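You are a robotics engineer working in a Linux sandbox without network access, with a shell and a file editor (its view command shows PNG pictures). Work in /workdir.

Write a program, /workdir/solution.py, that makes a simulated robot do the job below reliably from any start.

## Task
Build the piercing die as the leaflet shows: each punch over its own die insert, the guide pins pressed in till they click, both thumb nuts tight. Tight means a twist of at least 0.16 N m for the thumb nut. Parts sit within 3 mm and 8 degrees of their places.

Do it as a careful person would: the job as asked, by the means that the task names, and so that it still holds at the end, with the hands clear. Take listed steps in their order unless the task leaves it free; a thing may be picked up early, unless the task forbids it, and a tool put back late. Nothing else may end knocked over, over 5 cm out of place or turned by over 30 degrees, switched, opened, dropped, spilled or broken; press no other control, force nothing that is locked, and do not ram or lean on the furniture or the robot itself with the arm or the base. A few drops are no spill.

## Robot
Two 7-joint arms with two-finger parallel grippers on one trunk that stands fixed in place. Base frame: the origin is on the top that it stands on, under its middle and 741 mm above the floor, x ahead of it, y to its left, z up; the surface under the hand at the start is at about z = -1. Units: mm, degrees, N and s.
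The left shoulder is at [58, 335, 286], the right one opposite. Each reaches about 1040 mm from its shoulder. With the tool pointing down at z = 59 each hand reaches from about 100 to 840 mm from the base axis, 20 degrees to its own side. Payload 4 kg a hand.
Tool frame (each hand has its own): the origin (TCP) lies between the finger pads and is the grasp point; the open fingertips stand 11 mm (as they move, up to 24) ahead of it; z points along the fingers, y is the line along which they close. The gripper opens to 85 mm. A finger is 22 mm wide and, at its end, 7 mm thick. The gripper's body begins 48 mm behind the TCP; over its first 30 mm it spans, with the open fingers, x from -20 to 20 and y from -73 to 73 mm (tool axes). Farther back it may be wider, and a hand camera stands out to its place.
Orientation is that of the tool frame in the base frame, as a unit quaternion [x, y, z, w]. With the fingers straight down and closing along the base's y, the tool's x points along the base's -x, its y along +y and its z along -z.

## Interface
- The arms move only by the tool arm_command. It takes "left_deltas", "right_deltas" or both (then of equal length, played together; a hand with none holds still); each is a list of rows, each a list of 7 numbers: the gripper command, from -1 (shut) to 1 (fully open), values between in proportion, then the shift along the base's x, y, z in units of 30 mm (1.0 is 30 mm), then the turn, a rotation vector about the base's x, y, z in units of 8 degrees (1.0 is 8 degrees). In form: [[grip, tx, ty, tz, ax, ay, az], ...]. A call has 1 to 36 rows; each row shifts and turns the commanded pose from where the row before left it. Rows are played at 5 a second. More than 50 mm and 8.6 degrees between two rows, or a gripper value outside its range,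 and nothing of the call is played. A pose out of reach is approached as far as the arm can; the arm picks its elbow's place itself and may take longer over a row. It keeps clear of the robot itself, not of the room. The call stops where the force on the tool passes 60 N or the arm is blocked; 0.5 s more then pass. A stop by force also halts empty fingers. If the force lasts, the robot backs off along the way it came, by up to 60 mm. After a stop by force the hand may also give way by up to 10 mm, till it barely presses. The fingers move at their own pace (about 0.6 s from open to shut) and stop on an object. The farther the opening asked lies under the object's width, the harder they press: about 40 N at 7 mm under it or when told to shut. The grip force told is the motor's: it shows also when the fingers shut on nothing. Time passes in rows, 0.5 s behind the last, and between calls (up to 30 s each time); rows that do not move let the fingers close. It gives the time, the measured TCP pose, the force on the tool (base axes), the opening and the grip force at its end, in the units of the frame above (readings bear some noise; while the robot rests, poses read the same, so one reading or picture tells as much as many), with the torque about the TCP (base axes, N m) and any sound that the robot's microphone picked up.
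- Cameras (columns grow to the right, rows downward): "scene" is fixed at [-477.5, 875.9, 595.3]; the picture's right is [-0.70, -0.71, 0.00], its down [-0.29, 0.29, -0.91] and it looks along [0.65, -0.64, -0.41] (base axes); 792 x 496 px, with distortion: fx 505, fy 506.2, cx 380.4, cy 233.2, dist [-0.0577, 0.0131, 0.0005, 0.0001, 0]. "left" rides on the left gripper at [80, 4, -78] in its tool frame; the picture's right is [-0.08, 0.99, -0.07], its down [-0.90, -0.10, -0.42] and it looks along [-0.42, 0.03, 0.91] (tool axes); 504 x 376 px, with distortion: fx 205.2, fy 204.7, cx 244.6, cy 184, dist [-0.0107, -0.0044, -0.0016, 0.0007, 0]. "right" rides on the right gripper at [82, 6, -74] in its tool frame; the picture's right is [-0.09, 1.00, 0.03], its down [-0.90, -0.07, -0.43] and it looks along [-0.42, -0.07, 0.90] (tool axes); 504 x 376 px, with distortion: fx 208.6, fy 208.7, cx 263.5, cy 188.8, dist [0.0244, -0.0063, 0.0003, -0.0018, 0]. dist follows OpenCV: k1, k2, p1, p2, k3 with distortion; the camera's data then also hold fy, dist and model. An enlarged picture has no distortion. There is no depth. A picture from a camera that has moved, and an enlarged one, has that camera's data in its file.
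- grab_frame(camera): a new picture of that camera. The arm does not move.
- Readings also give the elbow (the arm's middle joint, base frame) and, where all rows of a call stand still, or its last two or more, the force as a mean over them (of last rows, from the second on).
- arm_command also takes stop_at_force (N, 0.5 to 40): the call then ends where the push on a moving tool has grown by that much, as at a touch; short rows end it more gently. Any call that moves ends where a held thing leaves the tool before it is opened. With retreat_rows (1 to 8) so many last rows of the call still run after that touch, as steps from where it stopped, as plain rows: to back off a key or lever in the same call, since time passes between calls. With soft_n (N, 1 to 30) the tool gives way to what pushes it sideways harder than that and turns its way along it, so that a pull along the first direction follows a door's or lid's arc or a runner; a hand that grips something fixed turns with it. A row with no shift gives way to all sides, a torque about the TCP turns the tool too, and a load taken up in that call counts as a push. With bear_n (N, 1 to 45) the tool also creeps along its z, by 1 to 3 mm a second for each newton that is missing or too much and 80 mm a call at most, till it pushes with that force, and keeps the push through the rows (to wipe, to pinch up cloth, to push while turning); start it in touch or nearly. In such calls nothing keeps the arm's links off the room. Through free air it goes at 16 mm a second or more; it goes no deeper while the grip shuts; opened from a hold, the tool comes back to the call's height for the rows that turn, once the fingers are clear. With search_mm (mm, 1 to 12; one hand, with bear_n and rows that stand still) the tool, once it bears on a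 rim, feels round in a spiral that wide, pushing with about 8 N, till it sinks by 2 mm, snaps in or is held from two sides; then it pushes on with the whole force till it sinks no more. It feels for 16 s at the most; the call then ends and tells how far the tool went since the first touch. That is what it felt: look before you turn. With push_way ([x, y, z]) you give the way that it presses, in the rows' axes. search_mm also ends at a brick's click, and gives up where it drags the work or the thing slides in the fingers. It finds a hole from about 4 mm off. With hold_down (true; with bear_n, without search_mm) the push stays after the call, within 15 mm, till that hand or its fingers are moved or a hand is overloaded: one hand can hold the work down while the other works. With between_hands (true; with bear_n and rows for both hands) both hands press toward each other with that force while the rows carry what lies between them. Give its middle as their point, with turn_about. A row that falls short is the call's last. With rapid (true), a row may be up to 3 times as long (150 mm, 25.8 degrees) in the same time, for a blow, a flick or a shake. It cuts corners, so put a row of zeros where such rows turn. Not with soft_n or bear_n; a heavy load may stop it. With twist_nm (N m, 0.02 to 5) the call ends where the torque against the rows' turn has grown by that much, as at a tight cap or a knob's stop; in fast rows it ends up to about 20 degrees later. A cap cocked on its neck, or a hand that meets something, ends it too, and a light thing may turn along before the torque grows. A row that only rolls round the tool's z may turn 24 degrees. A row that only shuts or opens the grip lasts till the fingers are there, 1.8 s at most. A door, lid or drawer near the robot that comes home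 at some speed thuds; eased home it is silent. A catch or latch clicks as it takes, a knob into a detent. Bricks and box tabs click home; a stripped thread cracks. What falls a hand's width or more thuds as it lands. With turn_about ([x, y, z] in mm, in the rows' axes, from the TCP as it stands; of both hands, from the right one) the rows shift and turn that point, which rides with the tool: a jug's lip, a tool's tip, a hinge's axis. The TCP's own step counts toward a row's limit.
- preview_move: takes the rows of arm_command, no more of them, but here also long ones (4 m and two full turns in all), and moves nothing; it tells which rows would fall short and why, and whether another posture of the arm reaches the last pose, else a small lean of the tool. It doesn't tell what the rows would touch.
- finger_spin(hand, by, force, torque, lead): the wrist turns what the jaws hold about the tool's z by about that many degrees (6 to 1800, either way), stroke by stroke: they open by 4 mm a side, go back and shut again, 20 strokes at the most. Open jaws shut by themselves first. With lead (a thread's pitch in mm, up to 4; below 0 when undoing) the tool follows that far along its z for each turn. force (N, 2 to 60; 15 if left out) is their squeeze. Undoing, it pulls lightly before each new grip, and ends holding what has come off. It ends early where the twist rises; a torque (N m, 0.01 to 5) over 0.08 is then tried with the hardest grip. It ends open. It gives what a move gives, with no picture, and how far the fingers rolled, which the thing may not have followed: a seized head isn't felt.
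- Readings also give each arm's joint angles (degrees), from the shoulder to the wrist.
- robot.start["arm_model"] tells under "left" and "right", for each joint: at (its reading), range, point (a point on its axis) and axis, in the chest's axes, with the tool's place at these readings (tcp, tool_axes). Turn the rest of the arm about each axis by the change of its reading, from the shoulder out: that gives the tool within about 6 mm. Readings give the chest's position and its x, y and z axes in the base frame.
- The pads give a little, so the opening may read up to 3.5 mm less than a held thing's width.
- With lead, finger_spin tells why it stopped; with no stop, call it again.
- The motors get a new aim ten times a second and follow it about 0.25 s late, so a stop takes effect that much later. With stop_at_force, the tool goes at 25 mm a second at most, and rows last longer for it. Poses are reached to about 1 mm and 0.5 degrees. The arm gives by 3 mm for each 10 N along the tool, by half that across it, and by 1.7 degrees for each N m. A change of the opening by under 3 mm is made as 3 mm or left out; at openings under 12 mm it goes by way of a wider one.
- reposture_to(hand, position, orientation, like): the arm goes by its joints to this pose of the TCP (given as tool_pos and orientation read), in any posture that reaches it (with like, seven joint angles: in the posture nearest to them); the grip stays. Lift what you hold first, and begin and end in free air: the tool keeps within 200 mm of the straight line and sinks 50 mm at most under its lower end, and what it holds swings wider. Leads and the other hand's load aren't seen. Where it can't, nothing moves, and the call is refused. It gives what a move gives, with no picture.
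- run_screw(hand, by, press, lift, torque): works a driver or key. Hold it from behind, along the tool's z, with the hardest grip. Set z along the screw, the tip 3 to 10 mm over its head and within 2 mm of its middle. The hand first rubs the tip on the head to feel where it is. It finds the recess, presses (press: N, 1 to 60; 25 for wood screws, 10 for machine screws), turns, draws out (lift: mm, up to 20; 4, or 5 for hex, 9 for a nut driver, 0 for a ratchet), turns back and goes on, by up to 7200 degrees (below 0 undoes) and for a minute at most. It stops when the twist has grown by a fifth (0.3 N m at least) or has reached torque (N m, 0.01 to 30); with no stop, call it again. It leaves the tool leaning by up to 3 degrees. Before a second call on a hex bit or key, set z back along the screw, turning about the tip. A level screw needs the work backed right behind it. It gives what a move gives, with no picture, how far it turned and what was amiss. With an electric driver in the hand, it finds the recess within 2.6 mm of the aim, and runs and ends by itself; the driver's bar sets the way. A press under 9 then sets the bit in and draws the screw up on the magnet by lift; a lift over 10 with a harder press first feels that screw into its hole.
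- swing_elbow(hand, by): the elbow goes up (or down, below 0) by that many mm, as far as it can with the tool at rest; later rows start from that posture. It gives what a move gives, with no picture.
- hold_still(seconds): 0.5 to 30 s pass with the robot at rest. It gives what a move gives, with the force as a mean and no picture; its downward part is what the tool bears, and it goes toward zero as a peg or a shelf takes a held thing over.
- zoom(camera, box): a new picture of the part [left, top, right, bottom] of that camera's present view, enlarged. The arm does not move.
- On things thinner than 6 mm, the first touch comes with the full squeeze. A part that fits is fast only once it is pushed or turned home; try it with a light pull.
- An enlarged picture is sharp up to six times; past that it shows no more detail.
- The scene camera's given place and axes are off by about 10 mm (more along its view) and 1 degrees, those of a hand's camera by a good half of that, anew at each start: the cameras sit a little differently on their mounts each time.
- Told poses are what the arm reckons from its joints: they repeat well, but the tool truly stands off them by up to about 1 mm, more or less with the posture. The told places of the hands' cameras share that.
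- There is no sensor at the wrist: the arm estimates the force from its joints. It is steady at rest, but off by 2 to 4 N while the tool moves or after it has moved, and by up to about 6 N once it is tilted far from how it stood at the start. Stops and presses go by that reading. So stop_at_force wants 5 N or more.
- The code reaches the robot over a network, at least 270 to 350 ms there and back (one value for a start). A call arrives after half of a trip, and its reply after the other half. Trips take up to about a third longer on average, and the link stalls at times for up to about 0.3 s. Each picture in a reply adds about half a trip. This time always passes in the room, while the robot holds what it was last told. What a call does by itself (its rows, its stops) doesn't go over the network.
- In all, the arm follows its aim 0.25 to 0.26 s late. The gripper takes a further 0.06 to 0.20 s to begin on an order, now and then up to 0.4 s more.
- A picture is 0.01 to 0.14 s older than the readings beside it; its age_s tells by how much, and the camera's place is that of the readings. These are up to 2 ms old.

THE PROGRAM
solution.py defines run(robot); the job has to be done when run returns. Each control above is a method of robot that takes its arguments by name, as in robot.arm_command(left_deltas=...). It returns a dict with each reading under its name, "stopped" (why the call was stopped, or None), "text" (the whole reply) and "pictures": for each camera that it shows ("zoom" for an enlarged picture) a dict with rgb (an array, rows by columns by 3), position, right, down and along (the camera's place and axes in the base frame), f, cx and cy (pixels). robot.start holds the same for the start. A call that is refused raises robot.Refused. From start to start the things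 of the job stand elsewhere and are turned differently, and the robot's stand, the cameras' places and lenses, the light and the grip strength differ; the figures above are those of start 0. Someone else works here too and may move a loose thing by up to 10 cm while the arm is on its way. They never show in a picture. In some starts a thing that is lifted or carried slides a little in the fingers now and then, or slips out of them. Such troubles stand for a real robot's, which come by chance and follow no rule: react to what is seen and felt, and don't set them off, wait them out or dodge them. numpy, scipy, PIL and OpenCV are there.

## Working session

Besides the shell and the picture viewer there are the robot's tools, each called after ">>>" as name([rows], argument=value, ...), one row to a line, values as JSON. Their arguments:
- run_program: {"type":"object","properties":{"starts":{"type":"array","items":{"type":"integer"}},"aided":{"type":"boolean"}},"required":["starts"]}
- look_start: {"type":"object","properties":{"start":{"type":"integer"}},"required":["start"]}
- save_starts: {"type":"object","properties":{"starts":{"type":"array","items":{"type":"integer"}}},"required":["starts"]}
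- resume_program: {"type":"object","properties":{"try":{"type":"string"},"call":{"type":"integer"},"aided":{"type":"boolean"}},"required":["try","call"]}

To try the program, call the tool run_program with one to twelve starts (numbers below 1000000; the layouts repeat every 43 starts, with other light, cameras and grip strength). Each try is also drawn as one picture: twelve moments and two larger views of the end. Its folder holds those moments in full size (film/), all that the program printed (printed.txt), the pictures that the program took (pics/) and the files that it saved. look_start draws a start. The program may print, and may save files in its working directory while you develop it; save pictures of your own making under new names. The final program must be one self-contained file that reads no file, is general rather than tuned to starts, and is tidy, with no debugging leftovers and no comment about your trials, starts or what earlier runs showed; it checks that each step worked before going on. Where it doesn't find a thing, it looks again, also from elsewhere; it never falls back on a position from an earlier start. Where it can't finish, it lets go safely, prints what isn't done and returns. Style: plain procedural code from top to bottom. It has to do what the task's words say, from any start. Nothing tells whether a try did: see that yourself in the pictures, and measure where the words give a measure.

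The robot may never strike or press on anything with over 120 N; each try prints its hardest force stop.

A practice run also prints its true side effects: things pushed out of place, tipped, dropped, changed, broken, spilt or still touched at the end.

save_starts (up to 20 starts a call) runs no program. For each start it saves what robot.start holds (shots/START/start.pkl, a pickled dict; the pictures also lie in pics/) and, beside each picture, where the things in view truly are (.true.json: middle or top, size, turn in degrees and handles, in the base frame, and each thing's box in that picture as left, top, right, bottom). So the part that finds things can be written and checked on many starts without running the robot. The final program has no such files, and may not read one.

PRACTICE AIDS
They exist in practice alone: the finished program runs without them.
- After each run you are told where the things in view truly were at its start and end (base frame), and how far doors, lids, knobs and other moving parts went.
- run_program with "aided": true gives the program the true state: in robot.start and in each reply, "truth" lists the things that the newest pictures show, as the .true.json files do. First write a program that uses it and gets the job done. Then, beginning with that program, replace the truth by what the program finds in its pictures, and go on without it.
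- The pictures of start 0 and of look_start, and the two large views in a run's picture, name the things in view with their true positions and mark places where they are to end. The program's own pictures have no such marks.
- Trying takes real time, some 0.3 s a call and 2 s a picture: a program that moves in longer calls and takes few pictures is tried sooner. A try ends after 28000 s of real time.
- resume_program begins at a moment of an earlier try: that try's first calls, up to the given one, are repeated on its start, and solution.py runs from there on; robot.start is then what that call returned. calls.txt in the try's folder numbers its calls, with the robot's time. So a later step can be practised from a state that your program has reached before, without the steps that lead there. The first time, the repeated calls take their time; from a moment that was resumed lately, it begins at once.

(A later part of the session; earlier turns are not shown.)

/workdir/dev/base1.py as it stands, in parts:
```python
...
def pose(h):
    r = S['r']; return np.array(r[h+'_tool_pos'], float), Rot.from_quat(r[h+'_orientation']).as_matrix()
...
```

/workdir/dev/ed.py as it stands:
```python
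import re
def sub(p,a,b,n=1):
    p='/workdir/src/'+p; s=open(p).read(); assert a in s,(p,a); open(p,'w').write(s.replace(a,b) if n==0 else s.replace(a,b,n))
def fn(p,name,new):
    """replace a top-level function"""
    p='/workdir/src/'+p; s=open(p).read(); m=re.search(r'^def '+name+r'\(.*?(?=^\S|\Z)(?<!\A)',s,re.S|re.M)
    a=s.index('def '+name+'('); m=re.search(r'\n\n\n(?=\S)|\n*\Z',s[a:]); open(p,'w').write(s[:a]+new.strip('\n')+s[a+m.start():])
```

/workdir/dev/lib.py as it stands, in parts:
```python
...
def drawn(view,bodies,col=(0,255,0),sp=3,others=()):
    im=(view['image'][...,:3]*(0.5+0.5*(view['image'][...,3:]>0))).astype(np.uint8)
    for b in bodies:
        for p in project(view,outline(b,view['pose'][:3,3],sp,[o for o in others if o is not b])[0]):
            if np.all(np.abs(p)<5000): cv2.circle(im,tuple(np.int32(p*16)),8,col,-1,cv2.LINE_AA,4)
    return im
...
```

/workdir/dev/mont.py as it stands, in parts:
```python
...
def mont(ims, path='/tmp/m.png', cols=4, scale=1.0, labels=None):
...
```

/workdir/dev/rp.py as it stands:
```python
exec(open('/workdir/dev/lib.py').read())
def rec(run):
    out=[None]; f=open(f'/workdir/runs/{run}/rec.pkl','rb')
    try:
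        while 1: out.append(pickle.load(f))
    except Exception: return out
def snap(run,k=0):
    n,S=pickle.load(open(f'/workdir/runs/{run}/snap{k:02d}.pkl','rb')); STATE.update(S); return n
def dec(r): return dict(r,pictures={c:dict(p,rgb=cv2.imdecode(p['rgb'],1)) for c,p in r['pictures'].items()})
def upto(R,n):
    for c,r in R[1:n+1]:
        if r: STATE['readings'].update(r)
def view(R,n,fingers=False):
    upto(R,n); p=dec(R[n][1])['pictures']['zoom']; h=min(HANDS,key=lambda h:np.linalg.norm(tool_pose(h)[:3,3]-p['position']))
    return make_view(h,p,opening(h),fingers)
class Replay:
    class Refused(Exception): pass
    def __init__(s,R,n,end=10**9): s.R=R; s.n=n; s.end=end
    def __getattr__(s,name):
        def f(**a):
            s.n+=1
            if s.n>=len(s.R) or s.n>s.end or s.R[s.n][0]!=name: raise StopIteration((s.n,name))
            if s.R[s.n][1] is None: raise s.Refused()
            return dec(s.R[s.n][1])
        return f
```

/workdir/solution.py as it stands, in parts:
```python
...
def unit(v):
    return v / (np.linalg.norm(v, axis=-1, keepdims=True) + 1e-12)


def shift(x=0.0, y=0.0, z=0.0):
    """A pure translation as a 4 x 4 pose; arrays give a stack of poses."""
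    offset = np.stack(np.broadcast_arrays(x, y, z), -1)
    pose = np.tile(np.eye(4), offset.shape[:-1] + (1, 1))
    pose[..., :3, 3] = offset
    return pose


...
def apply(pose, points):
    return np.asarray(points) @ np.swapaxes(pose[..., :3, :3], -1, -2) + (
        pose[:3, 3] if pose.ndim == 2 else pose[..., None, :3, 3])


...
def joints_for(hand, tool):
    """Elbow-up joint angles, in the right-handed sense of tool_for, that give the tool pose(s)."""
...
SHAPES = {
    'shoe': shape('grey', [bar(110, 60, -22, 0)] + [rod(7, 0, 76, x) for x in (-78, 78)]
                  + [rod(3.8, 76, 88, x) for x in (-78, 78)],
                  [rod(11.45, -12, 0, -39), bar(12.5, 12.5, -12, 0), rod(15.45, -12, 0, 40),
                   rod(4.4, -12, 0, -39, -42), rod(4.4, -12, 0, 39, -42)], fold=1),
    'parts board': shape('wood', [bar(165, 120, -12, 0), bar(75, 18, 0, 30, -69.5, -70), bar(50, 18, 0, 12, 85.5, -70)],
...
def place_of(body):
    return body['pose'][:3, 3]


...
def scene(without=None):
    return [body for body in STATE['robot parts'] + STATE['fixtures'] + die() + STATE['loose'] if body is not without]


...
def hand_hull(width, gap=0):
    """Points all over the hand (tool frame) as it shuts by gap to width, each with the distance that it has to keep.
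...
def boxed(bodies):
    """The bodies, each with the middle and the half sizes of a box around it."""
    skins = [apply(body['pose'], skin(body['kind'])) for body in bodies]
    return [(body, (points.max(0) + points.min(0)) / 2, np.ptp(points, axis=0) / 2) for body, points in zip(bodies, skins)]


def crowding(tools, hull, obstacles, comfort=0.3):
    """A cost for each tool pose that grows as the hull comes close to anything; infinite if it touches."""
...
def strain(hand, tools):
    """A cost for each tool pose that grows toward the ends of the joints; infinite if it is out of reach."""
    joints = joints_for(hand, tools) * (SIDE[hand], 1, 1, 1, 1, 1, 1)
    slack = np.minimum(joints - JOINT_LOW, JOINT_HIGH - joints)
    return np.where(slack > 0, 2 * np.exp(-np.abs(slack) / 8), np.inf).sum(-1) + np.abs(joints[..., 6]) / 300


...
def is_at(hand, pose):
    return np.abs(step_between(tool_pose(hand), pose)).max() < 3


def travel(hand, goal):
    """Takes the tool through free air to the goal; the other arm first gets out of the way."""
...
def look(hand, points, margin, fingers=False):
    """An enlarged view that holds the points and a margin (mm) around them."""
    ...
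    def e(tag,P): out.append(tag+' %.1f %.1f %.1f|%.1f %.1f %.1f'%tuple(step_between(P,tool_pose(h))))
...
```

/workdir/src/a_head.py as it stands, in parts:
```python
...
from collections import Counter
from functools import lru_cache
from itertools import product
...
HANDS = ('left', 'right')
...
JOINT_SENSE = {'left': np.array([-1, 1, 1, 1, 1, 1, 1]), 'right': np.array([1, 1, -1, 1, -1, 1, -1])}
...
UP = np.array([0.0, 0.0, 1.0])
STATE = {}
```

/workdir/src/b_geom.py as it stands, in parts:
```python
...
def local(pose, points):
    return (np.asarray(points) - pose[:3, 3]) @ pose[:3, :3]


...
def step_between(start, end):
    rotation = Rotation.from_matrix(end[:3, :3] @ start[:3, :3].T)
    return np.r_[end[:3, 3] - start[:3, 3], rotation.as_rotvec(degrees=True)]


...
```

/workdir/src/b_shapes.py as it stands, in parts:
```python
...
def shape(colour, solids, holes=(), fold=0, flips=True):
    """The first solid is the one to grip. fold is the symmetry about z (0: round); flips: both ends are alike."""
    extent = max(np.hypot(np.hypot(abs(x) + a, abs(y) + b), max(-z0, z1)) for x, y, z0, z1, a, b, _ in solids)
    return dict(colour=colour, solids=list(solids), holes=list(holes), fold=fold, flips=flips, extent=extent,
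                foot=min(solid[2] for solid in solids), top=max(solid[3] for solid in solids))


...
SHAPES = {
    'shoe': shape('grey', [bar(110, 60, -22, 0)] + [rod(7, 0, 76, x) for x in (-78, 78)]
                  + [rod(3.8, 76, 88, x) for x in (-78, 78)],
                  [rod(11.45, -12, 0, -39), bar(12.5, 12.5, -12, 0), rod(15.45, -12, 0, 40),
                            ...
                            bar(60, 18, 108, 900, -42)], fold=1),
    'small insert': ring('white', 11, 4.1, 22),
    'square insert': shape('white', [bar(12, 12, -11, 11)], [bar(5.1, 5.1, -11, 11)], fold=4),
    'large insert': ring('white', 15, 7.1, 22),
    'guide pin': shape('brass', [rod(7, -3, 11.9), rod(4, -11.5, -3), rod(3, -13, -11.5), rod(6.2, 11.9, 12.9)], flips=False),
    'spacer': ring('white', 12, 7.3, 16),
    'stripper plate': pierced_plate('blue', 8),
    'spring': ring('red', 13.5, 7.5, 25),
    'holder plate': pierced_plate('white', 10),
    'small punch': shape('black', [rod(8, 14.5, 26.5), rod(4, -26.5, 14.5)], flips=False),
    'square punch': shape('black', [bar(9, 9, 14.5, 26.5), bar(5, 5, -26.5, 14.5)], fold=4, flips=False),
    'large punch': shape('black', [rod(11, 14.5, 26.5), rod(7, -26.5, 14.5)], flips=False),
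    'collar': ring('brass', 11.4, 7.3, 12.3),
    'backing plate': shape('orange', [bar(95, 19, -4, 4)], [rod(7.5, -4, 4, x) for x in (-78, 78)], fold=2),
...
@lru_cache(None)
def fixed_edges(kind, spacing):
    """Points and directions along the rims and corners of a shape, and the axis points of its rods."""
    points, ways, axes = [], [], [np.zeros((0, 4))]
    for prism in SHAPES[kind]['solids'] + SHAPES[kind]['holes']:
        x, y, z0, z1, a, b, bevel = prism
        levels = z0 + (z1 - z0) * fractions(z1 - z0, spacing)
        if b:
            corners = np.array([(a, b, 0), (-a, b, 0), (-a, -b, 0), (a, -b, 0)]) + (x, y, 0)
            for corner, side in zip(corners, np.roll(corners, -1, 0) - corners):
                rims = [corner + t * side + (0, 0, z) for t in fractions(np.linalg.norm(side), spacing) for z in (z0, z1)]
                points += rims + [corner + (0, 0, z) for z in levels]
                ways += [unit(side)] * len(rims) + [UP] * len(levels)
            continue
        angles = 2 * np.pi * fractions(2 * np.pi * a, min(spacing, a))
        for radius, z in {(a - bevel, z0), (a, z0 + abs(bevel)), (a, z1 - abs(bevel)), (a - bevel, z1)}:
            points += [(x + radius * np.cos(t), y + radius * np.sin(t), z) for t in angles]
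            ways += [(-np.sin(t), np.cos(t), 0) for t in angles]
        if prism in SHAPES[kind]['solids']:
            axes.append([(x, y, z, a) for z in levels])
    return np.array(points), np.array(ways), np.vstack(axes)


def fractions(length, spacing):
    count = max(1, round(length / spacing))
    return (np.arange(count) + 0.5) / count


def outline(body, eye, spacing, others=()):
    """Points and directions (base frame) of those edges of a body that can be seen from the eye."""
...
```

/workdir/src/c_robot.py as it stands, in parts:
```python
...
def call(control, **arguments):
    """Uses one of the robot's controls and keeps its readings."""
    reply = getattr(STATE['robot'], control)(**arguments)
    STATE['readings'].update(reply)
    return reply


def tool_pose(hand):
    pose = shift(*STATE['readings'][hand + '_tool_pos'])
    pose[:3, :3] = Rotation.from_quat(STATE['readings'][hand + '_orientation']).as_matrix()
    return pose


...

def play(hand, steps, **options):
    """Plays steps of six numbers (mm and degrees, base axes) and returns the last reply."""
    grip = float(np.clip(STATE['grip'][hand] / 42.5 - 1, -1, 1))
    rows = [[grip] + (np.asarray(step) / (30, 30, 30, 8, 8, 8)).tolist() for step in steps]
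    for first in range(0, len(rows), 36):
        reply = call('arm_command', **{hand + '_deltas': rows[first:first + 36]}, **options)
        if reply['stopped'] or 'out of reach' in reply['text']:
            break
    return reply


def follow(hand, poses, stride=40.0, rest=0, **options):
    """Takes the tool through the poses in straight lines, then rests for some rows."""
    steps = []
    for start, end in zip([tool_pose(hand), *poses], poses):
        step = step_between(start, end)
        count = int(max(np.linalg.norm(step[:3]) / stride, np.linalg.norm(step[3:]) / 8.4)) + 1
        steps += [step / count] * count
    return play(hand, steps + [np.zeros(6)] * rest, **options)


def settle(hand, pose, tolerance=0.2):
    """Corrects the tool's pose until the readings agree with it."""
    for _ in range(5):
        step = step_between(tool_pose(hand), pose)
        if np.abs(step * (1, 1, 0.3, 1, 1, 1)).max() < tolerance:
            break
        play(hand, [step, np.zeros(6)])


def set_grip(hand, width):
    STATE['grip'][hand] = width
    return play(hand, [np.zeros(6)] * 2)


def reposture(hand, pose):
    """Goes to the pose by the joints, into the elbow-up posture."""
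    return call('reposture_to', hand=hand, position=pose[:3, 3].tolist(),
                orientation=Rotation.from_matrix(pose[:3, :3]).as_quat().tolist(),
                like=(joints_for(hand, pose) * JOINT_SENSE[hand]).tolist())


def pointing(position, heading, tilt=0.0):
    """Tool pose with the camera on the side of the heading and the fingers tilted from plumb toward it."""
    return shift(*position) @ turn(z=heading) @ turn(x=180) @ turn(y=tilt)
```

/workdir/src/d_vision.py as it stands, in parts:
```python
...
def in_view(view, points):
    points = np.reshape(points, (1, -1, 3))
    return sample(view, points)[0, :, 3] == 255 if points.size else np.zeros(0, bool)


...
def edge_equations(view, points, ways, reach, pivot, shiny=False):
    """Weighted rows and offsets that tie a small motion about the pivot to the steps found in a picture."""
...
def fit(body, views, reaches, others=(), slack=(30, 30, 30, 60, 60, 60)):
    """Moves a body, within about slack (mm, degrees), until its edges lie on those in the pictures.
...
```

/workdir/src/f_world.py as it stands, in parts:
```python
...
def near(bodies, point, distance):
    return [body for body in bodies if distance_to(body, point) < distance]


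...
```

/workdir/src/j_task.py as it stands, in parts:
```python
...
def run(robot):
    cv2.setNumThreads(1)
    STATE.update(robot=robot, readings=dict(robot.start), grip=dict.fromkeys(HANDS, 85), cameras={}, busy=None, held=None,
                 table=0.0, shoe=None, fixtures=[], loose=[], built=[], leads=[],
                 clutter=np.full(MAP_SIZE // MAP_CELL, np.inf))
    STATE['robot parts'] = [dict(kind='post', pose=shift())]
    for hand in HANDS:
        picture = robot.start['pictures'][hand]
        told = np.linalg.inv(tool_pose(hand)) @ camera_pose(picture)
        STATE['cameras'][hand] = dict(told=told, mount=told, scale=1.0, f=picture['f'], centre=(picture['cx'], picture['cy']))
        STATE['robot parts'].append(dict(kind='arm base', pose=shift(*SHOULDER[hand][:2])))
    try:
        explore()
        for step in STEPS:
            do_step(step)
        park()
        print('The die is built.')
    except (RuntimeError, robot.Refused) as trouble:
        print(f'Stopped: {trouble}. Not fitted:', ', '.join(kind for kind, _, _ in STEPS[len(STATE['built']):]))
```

View /tmp/m.png

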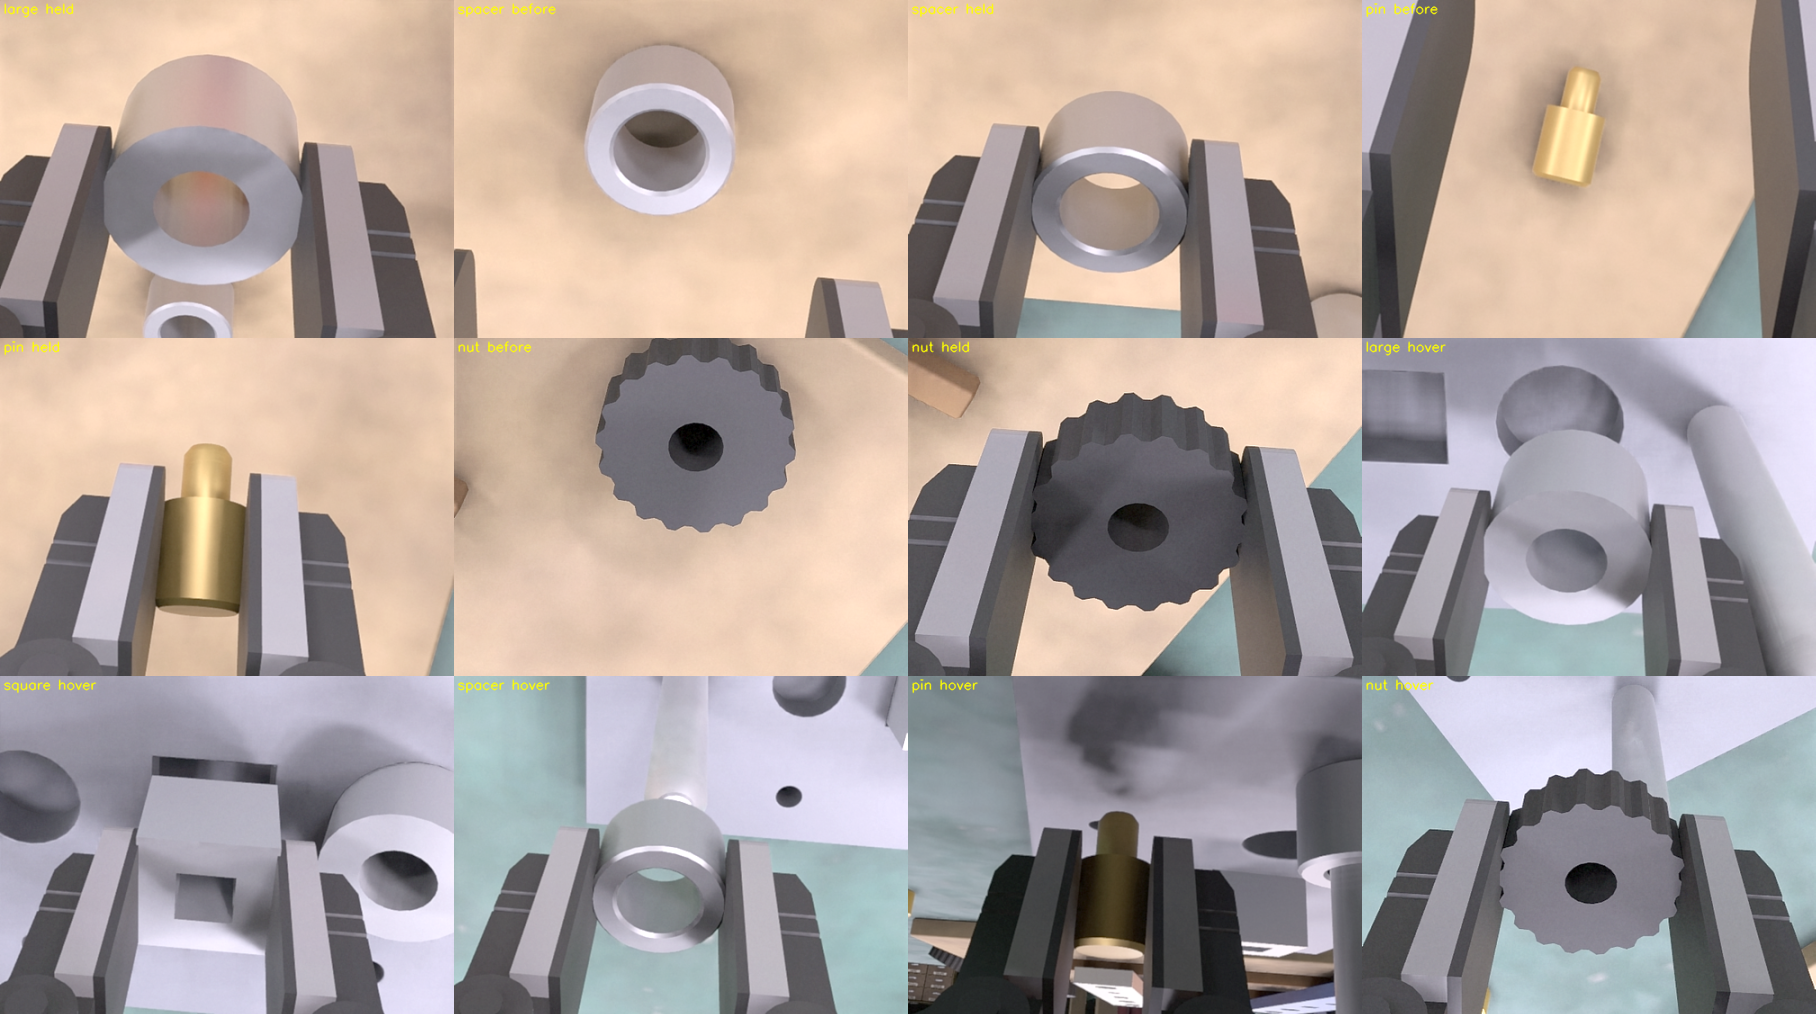

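```bash
cd /workdir/dev; cat > /tmp/e.py <<'E'
exec(open('/workdir/dev/ed.py').read())
fn('c_robot.py','play','''
def play(hand, steps, **options):
    """Plays steps of six numbers (mm and degrees, base axes), keeps track of the commanded pose and gives the reply."""
    grip = float(np.clip(STATE['grip'][hand] / 42.5 - 1, -1, 1))
    rows = [[grip] + (np.asarray(step) / (30, 30, 30, 8, 8, 8)).tolist() for step in steps]
    for first in range(0, len(rows), 36):
        reply = call('arm_command', **{hand + '_deltas': rows[first:first + 36]}, **options)
        if reply['stopped'] or 'out of reach' in reply['text'] or 'bear_n' in options:
            STATE['aim'][hand] = tool_pose(hand)
            return reply
    STATE['aim'][hand] = reduce(nudged, steps, STATE['aim'][hand])
    return reply
''')
sub('a_head.py','import lru_cache','import lru_cache, reduce')
sub('c_robot.py','zip([tool_pose(hand), *poses], poses)',"zip([STATE['aim'][hand], *poses], poses)")
s=open('/workdir/src/c_robot.py').read(); a=s.index('def settle'); b=s.index('def set_grip'); open('/workdir/src/c_robot.py','w').write(s[:a]+s[b:])
fn('c_robot.py','reposture','''
def reposture(hand, pose):
    """Goes to the pose by the joints, into the elbow-up posture."""
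    reply = call('reposture_to', hand=hand, position=pose[:3, 3].tolist(),
                 orientation=Rotation.from_matrix(pose[:3, :3]).as_quat().tolist(),
                 like=(joints_for(hand, pose) * JOINT_SENSE[hand]).tolist())
    STATE['aim'][hand] = pose if is_at(hand, pose) and not reply['stopped'] else tool_pose(hand)
''')
sub('j_task.py',"    for hand in HANDS:\n        picture","    STATE['aim'] = {hand: tool_pose(hand) for hand in HANDS}\n    for hand in HANDS:\n        picture")
E
python /tmp/e.py; cat > exp2.py <<'E'
import pickle
def run(robot):
    n,S=pickle.load(open('/workdir/runs/007_start15/snap00.pkl','rb')); STATE.update(S); STATE.update(robot=robot,readings=dict(robot.start))
    STATE['aim']={h:tool_pose(h) for h in HANDS}; out=[]; done=set()
    T=[(b,place_of(b)) for b in STATE['loose']]
    T=[(b,apply(b['pose'],(60,0,0)) if 'plate' in b['kind'] else p) for b,p in T]+[(b,apply(b['pose'],(-25,0,0))) for b,p in T if b['kind'] in('holder plate','stripper plate')]
    T+=[(STATE['shoe'],apply(STATE['shoe']['pose'],p)) for p in((78,0,78),(-39,-22,0),(20,0,0))]
    for b,p in sorted(T,key=lambda t:t[1][1]):
        if b['kind'] in done and b['kind'] in('spacer','spring','collar'): continue
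        done.add(b['kind']); h='left' if p[1]>0 else 'right'; ch=[]
        tools=np.array([pointing(p,hd,t)@shift(0,0,-d) for hd in range(0,360,20) for t in(-48,-35,-15,5,25) for d in(55,75,100)])
        c=strain(h,tools); ok=np.isfinite(c+strain(h,shift(z=90)@tools)); tools=tools[ok]; ob=boxed(scene())
        c=c[ok]+np.concatenate([crowding(t,hand_hull(85),ob,6)+crowding(shift(z=40)@t,hand_hull(85),ob,6) for t in np.array_split(tools,10)])+np.linalg.norm(tools[:,:3,3]-p,axis=1)/30
        rays=unit(p-apply(tools,np.array([[80.,0,-78]]))[:,0])
        for k in range(4):
            sc=-c+(8*rays[:,2] if k==0 else 6*np.linalg.norm(rays[:,None]-rays[ch],axis=2).min(1)-(8*rays[:,2] if k==3 else 0)); ch.append(sc.argmax())
        if STATE['grip'][h]!=85: set_grip(h,85)
        for k in ch:
            if np.isfinite(c[k]) and travel(h,tools[k]): out.append((b,p,look(h,p,min(32,SHAPES[b['kind']]['extent']+3))))
    pickle.dump(out,open('close.pkl','wb')); print(len(out))
E
cd ..; cat src/*.py dev/exp2.py > solution.py; grep do_step runs/007_start15/log.txt | head -1
```

```text
 145  220.1 > do_step (small insert (-39 0 -1) 0)
```

>>> resume_program(try="007_start15", call=145)

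```text
start 15: the program ran to its end; ended at 1023 s after 333 calls; force stops 0; side effects: none; picture: runs/011_start15/film.png
truly, at the start (base frame, mm): die shoe middle [340.0, -196.0, 50.0], turned -13.0 degrees; small round die insert middle [174.0, 191.0, 6.0], turned 91.0 degrees; small round piercing punch middle [362.0, 98.0, 34.0], turned 25.0 degrees; square die insert middle [260.0, 204.0, 18.0], turned -109.0 degrees; square piercing punch middle [223.0, 174.0, 34.0], turned 163.0 degrees; large round die insert middle [324.0, -581.0, 18.0], turned 50.0 degrees; large round piercing punch middle [285.0, 14.0, 5.0], turned 26.0 degrees; pillar spacer middle [486.0, 165.0, 15.0], turned 150.0 degrees; urethane spring middle [244.0, 43.0, 20.0], turned -167.0 degrees; pillar spacer middle [316.0, 147.0, 15.0], turned -152.0 degrees; urethane spring middle [526.0, 75.0, 20.0], turned -17.0 degrees; pillar collar middle [240.0, -437.0, 1.0], turned -132.0 degrees; stripper plate middle [394.0, -547.0, 19.0], turned 93.0 degrees; punch holder plate middle [524.0, -502.0, 20.0], turned 93.0 degrees; backing plate middle [460.0, -526.0, 19.0], turned 96.0 degrees; guide pin middle [481.0, 221.0, 14.0], turned -135.0 degrees
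truly, at the end (base frame, mm): die shoe middle [340.0, -196.0, 50.0], turned -13.0 degrees; small round die insert middle [174.0, 191.0, 6.0], turned 91.0 degrees; small round piercing punch middle [362.0, 98.0, 34.0], turned 25.0 degrees; square die insert middle [260.0, 204.0, 18.0], turned -109.0 degrees; square piercing punch middle [223.0, 174.0, 34.0], turned 163.0 degrees; large round die insert middle [324.0, -581.0, 18.0], turned 50.0 degrees; large round piercing punch middle [285.0, 14.0, 5.0], turned 26.0 degrees; pillar spacer middle [486.0, 165.0, 15.0], turned 150.0 degrees; urethane spring middle [244.0, 43.0, 20.0], turned -167.0 degrees; pillar collar middle [130.0, -474.0, 1.0], turned -110.0 degrees; pillar spacer middle [316.0, 147.0, 15.0], turned -152.0 degrees; urethane spring middle [526.0, 75.0, 20.0], turned -17.0 degrees; pillar collar middle [240.0, -437.0, 1.0], turned -132.0 degrees; stripper plate middle [394.0, -547.0, 19.0], turned 93.0 degrees; punch holder plate middle [524.0, -502.0, 20.0], turned 93.0 degrees; backing plate middle [460.0, -526.0, 19.0], turned 96.0 degrees
84
```

```bash
cd /workdir/dev; cat > /tmp/a.py <<'E'
exec(open('/workdir/dev/rp.py').read())
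L=pickle.load(open('/workdir/runs/011_start15/close.pkl','rb'))
def g(im): 
    im=im.astype(float); return (255*np.clip(im/np.percentile(im,99.5),0,1)**0.7).astype(np.uint8)
print([(i,L[i][0]['kind']) for i in range(0,84,4)])
sel=[i for i in range(0,84,4)]
mont([cv2.resize(g(L[i][2]['image'][...,:3]),None,fx=.62,fy=.62,interpolation=cv2.INTER_AREA) for i in sel],cols=6,labels=[f"{i} {L[i][0]['kind']}" for i in sel])
E
python /tmp/a.py
```

```text
[(0, 'large insert'), (4, 'stripper plate'), (8, 'thumb nut'), (12, 'holder plate'), (16, 'stripper plate'), (20, 'collar'), (24, 'backing plate'), (28, 'holder plate'), (32, 'shoe'), (36, 'shoe'), (40, 'shoe'), (44, 'large punch'), (48, 'spring'), (52, 'small punch'), (56, 'spacer'), (60, 'square punch'), (64, 'thumb nut'), (68, 'small insert'), (72, 'square insert'), (76, 'guide pin'), (80, 'guide pin')]
```

View /tmp/m.png

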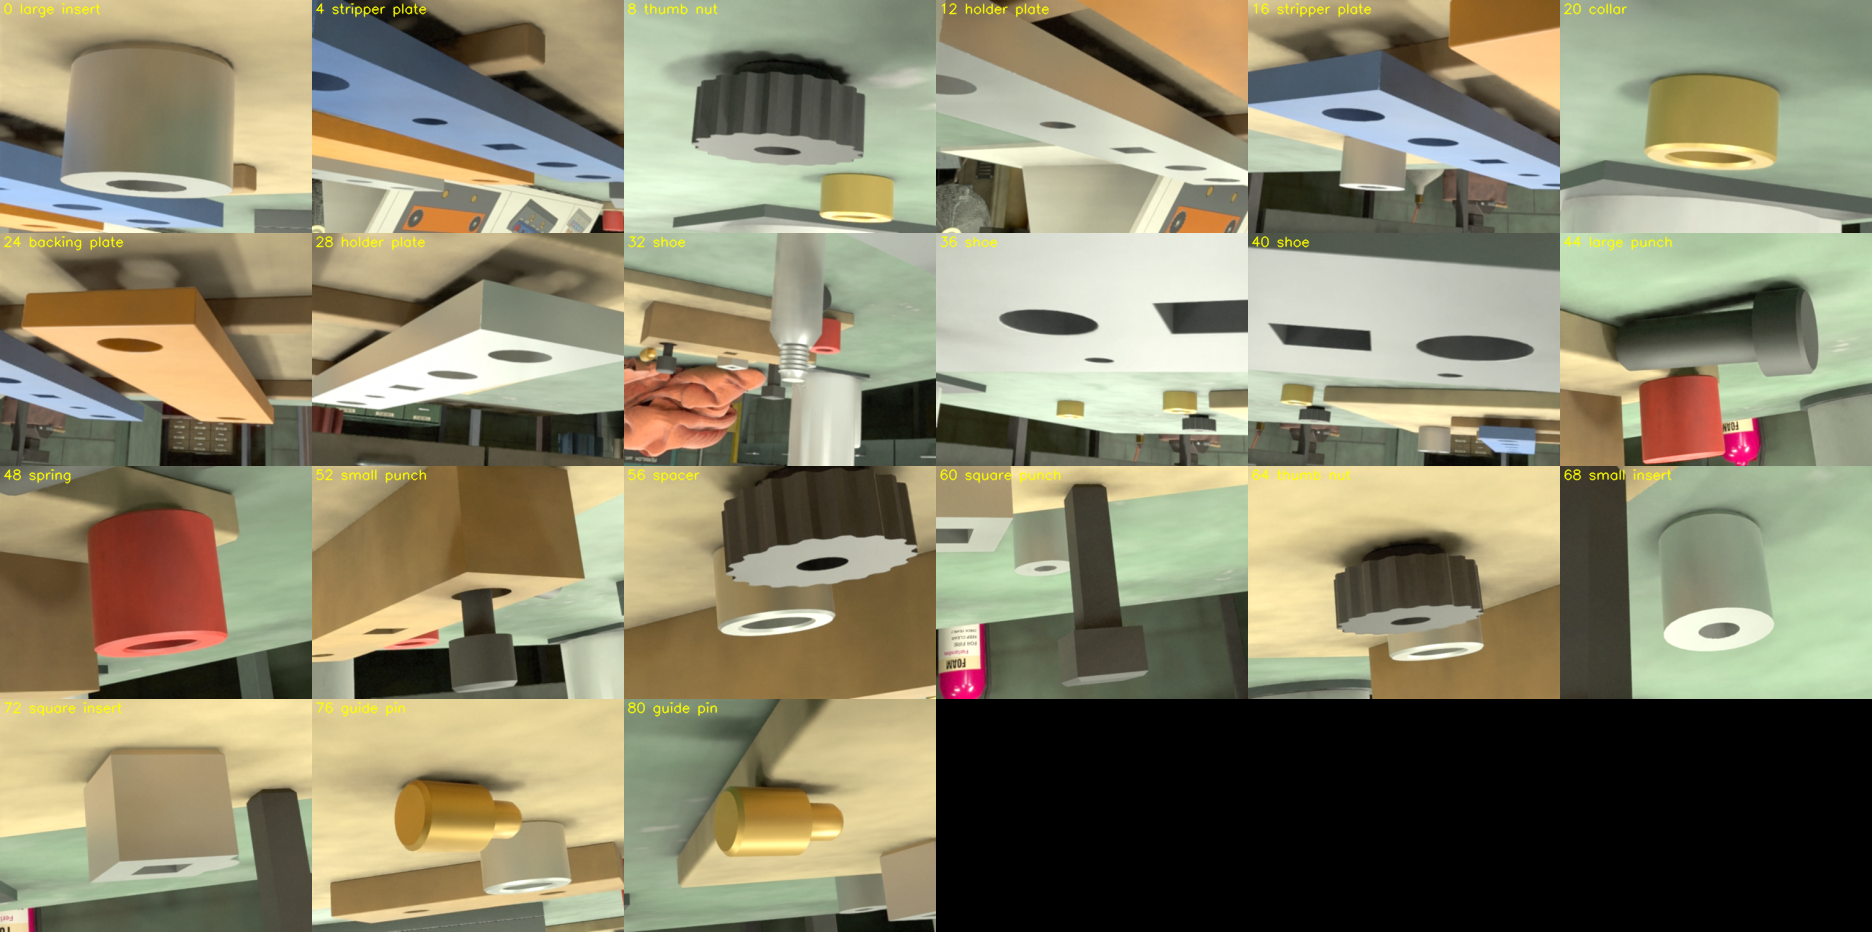

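```bash
cd /workdir/dev; cat > /tmp/e.py <<'E'
exec(open('/workdir/dev/ed.py').read())
fn('b_shapes.py','rod','''
def rod(radius, z0, z1, x=0.0, y=0.0, bevels=(0, 0)):
    return bar(radius, 0.0, z0, z1, x, y, bevels)
''')
fn('b_shapes.py','bar','''
def bar(half_x, half_y, z0, z1, x=0.0, y=0.0, bevels=(0, 0)):
    """An upright prism; bevels are the chamfers of its lower and upper rim, negative for those of a hole."""
    return (x, y, z0, z1, half_x, half_y, bevels)
''')
fn('b_shapes.py','ring','''
def ring(colour, radius, bore, height, bevels, countersink=0.0):
    return shape(colour, [rod(radius, -height / 2, height / 2, bevels=bevels)],
                 [rod(bore, -height / 2, height / 2, bevels=(-countersink, -countersink))], flips=bevels[0] == bevels[1])
''')
fn('b_shapes.py','fixed_edges','''
def fixed_edges(kind, spacing):
    """Points and directions along the rims and corners of a shape, and the axis points of its rods."""
    points, ways, axes = [], [], [np.zeros((0, 4))]
    for prism in SHAPES[kind]['solids'] + SHAPES[kind]['holes']:
        x, y, z0, z1, a, b, (lower, upper) = prism
        rims = {(lower, z0), (0, z0 + abs(lower)), (0, z1 - abs(upper)), (upper, z1)}
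        levels = z0 + lower + (z1 - upper - z0 - lower) * fractions(z1 - z0, spacing)
        if b:
            corners = np.array([(a, b, 0), (-a, b, 0), (-a, -b, 0), (a, -b, 0)]) + (x, y, 0)
            for corner, side in zip(corners, np.roll(corners, -1, 0) - corners):
                level = [corner + t * side + inset * np.cross(UP, unit(side)) + z * UP
                         for t in fractions(np.linalg.norm(side), spacing) for inset, z in rims]
                points += level + [corner + z * UP for z in levels]
                ways += [unit(side)] * len(level) + [UP] * len(levels)
            continue
        angles = 2 * np.pi * fractions(2 * np.pi * a, min(spacing, a))
        for inset, z in rims:
            points += [(x + (a - inset) * np.cos(t), y + (a - inset) * np.sin(t), z) for t in angles]
            ways += [(-np.sin(t), np.cos(t), 0) for t in angles]
        if prism in SHAPES[kind]['solids']:
            axes.append([(x, y, z, a) for z in levels])
    return np.array(points), np.array(ways), np.vstack(axes)
''')
p='b_shapes.py'
sub(p,"ring('white', 11, 4.1, 22)","ring('white', 11, 4.1, 22, (1.5, 0))")
sub(p,"[bar(12, 12, -11, 11)], [bar(5.1, 5.1, -11, 11)], fold=4)","[bar(12, 12, -11, 11, bevels=(1.5, 0))], [bar(5.1, 5.1, -11, 11)], 4, False)")
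sub(p,"ring('white', 15, 7.1, 22)","ring('white', 15, 7.1, 22, (1.5, 0))")
sub(p,"[rod(7, -3, 11.9), rod(4, -11.5, -3), rod(3, -13, -11.5), rod(6.2, 11.9, 12.9)]","[rod(7, -3, 13, bevels=(0, 1)), rod(4, -13, -3, bevels=(1.5, 0))]")
sub(p,"ring('white', 12, 7.3, 16)","ring('white', 12, 7.3, 16, (0.8, 0.8), 0.8)")
sub(p,"ring('red', 13.5, 7.5, 25)","ring('red', 13.5, 7.5, 25, (0.8, 0.8), 0.8)")
sub(p,"ring('brass', 11.4, 7.3, 12.3)","ring('brass', 11.5, 7.3, 12.3, (0.8, 0.8), 0.8)")
sub(p,"14.5, 26.5)","14.5, 26.5, bevels=(0, 1))",0)
sub(p,"-26.5, 14.5)","-26.5, 14.5, bevels=(1.5, 0))",0)
sub(p,"[rod(7, 0, 76, x)","[rod(7, 0, 71, x)")
sub(p,"[rod(3.8, 76, 88, x)","[rod(3.8, 78, 88, x)")
E
python /tmp/e.py; cat > dims.py <<'E'
exec(open('/workdir/dev/rp.py').read())
L=pickle.load(open('/workdir/runs/011_start15/close.pkl','rb')); snap('007_start15')
def solve(b,V,others):
    # group edge points by rim; unknown (dr,dz) per group, pose per view
    form=SHAPES[b['kind']]; b=fit(b,V,(2,1.5,1,.6),others); B=[fit(b,[v],(1,.6,.4,.3),others,(.5,.5,.5,.1,.1,.1)) for v in V]
    keys={};rows=[]
    for k,(bb,v) in enumerate(zip(B,V)):
        P,W=outline(bb,v['pose'][:3,3],.8,others); s=in_view(v,P); P,W=P[s],W[s]
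        A,o,_=edge_equations(v,P,W,.4,place_of(bb)); Q=local(bb['pose'],P); Wl=W@bb['pose'][:3,:3]; Al=A[:,:3]@bb['pose'][:3,:3]
        for q,w,a,al,oo in zip(Q,Wl,A,Al,o):
            best=None
            for i,(x,y,z0,z1,ra,rb,bv) in enumerate(form['solids']+form['holes']):
                if not z0-.01<q[2]<z1+.01: continue
                d=q[:2]-(x,y)
                if rb: e=np.abs(d)-(ra,rb); r=e.max(); n=np.sign(d)*(e>r-1e-3)
                else: r=np.hypot(*d)-ra; n=unit(d)
                if best is None or abs(r)<abs(best[0]): best=(r,i,n,ra)
            key=(best[1],round(best[3]+best[0],2),'side' if abs(w[2])>.9 else '%.1f'%q[2]); keys.setdefault(key,len(keys)); rows.append((k,a,keys[key],al[:2]@best[2],al[2],oo))
    n=6*len(V); M=np.zeros((len(rows),n+6+2*len(keys))); y=np.array([r[5] for r in rows])
    for m,(k,a,g,r,z,_) in zip(M,rows): m[6*k:6*k+6]=a; m[n+6+2*g]=r; m[n+7+2*g]=z
    E=np.array([.4,.4,.4,.1,.1,.1]); ex=[(np.eye(6,M.shape[1],6*k)-np.eye(6,M.shape[1],n))/E[:,None] for k in range(len(V))]+[np.eye(2*len(keys),M.shape[1],n+6)*2]
    x=np.linalg.lstsq(np.vstack([M]+ex),np.r_[y,np.concatenate([step_between(bb['pose'],b['pose'])/E for bb in B]),np.zeros(2*len(keys))],rcond=None)[0]
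    print(b['kind'],[round(float(bb['match']),2) for bb in B],' '.join('(%g,%s:%+.2f,%+.2f)'%(k[1],k[2],x[n+6+2*g],x[n+7+2*g]) for k,g in sorted(keys.items()) if (M[:,n+6+2*g]**2).sum()>60))
    return B
ims={}
for i in range(0,84,4):
    b=L[i][0]; V=[e[2] for e in L[i:i+4]]; oth=[o for o in near(scene(),place_of(b),150) if np.linalg.norm(place_of(o)-place_of(b))>1]
    B=solve(b,V,oth)
    for j in range(4): ims[i+j]=drawn(V[j],[B[j]],sp=1.5,others=oth)
mont([ims[int(i)] for i in sys.argv[1:]],cols=3)
E
python dims.py 0 32 33 8 44 48 80 21 53
```

```text
large insert [0.54, 0.86, 0.88, 0.95] (15,-9.5:+0.01,-0.03) (15,11.0:+0.01,+0.01) (15,side:-0.01,-0.00) (7.1,-11.0:-0.02,-0.01) (7.1,11.0:+0.00,+0.03)
stripper plate [0.29, 0.65, 0.49, 0.77] (95,-4.0:+0.35,+0.12) (95,4.0:+0.10,-0.03) (7.3,4.0:+0.06,+0.04) (4.3,4.0:+0.07,-0.03) (5.35,4.0:+0.05,-0.04)
thumb nut [0.74, 0.58, 0.33, 0.31] (14.6,-3.0:+0.03,-0.02) (14.6,7.0:+0.03,-0.00) (14.6,side:-0.00,+0.00) (9,-7.0:+0.01,+0.02) (3.9,7.0:+0.03,+0.00)
holder plate [0.65, 0.39, 0.24, 0.9] (95,-5.0:+0.07,-0.31) (95,5.0:+0.05,+0.04) (4.3,-5.0:+0.04,-0.01) (4.3,5.0:+0.11,+0.05) (5.35,5.0:+0.01,+0.06)
stripper plate [0.72, 0.6, 0.39, 0.5] (95,-4.0:+0.21,+0.04) (95,4.0:-0.06,-0.01) (7.3,-4.0:+0.05,+0.00) (7.3,4.0:+0.01,+0.03) (7.3,4.0:-0.01,+0.05)
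collar [0.42, 0.51, 0.34, 0.71] (10.7,6.2:+0.22,+0.03) (11.5,-5.4:+0.15,+0.04) (11.5,5.4:+0.05,+0.07) (11.5,side:+0.02,-0.00) (7.3,-5.4:-0.07,-0.08) (7.3,5.4:+0.12,-0.04) (8.1,6.2:-0.06,+0.05)
backing plate [0.83, 0.89, 0.86, 0.87] (95,-4.0:-0.09,+0.17) (95,4.0:-0.15,-0.01) (95,side:-0.07,-0.00) (7.5,-4.0:-0.04,-0.03) (7.5,4.0:+0.03,-0.04)
holder plate [0.36, 0.35, 0.94, 0.93] (95,-5.0:+0.02,-0.15) (95,5.0:+0.05,+0.04) (95,side:+0.01,+0.00) (7.3,-5.0:+0.08,+0.03) (7.3,5.0:+0.09,+0.07) (7.3,-5.0:+0.11,-0.07) (7.3,5.0:+0.11,+0.05)
shoe [0.11, 0.13, 0.79, 0.67] (110,-0.0:-0.04,+0.01) (110,0.0:-0.02,-0.03) (7,71.0:+0.05,-0.12) (7,side:+0.01,+0.00) (3.8,88.0:-0.02,-0.12) (3.8,side:+0.03,+0.00) (11.45,-0.0:-0.09,-0.02) (11.45,0.0:-0.06,-0.01) (12.5,-0.0:-0.01,-0.03) (12.5,-12.0:-0.00,+0.11) (12.5,0.0:-0.02,+0.08) (15.45,-0.0:+0.07,-0.04) (15.45,-12.0:+0.02,+0.21) (15.45,0.0:+0.06,-0.08) (4.4,-0.0:-0.00,+0.02)
shoe [0.85, 0.61, 0.78, 0.86] (110,-0.0:-0.02,-0.04) (110,0.0:-0.00,-0.04) (7,side:+0.00,+0.00) (3.8,78.0:-0.00,-0.00) (3.8,side:+0.02,+0.00) (11.45,-0.0:-0.02,-0.05) (11.45,-12.0:-0.00,+0.12) (11.45,0.0:-0.02,-0.05) (12.5,-0.0:-0.01,-0.00) (12.5,0.0:-0.02,-0.00) (4.4,-0.0:+0.02,-0.01) (4.4,0.0:+0.02,-0.01)
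shoe [0.88, 0.7, 0.81, 0.83] (110,-0.0:+0.14,-0.02) (110,0.0:+0.15,-0.02) (7,side:-0.00,-0.00) (12.5,-0.0:+0.01,+0.02) (12.5,-12.0:-0.00,+0.08) (12.5,0.0:+0.01,+0.03) (12.5,side:+0.02,-0.00) (15.45,-0.0:-0.03,-0.04) (15.45,-12.0:-0.06,+0.14) (15.45,0.0:-0.03,-0.03) (4.4,0.0:-0.02,-0.05)
large punch [0.85, 0.86, 0.92, 0.74] (10,26.5:-0.05,+0.07) (11,14.5:-0.02,+0.00) (11,25.5:-0.03,+0.06) (11,side:+0.00,+0.00) (7,-25.0:-0.02,-0.13) (7,14.5:+0.01,+0.01) (7,side:+0.02,-0.00)
spring [0.5, 0.79, 0.39, 0.51] (12.7,12.5:+0.11,-0.06) (13.5,-11.7:-0.04,+0.03) (13.5,11.7:-0.04,+0.02) (13.5,side:-0.03,-0.00) (7.5,-11.7:+0.03,+0.01) (7.5,11.7:+0.02,+0.02) (8.3,12.5:-0.11,-0.02)
small punch [0.54, 0.62, 0.48, 0.94] (7,26.5:+0.06,+0.02) (8,14.5:+0.01,-0.05) (8,25.5:+0.11,+0.03) (8,side:+0.05,-0.00) (4,side:+0.01,-0.00)
spacer [0.54, 0.4, 0.76, 0.89] (11.2,8.0:+0.18,+0.01) (12,-7.2:+0.03,-0.20) (12,7.2:+0.05,+0.12) (12,side:+0.02,-0.00) (7.3,-7.2:+0.03,+0.04) (7.3,7.2:+0.06,-0.01) (8.1,8.0:-0.11,+0.03)
square punch [0.69, 0.69, 0.69, 0.84] (8,26.5:+0.08,-0.01) (9,14.5:+0.00,+0.01) (9,25.5:+0.12,+0.06) (9,side:+0.04,-0.00) (5,side:+0.02,+0.00)
thumb nut [0.65, 0.67, 0.49, 0.47] (14.6,-3.0:-0.05,-0.04) (14.6,7.0:+0.00,+0.02) (14.6,side:+0.05,-0.00) (3.9,7.0:-0.01,+0.07)
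small insert [0.93, 0.96, 0.9, 0.97] (11,-9.5:+0.00,-0.05) (11,11.0:+0.02,+0.02) (11,side:-0.01,-0.00) (4.1,-11.0:+0.06,+0.01) (4.1,11.0:-0.01,+0.03)
square insert [0.91, 0.91, 0.96, 0.88] (12,-9.5:+0.08,-0.05) (12,11.0:+0.06,+0.03) (12,side:+0.06,+0.00) (5.1,-11.0:+0.10,-0.03) (5.1,11.0:+0.04,+0.05) (5.1,side:+0.22,+0.00)
guide pin [0.96, 0.89, 0.98, 0.87] (6,13.0:-0.01,+0.08) (7,-3.0:-0.01,-0.01) (7,12.0:-0.01,+0.05) (7,side:-0.01,-0.00) (4,-3.0:-0.02,-0.00) (4,side:-0.02,+0.00)
guide pin [1.03, 0.99, 0.92, 0.93] (6,13.0:-0.01,+0.07) (7,-3.0:-0.01,-0.02) (7,12.0:-0.02,+0.03) (7,side:+0.00,+0.00) (4,-11.5:+0.01,-0.01) (4,-3.0:-0.03,-0.02) (4,side:-0.00,-0.00)
```

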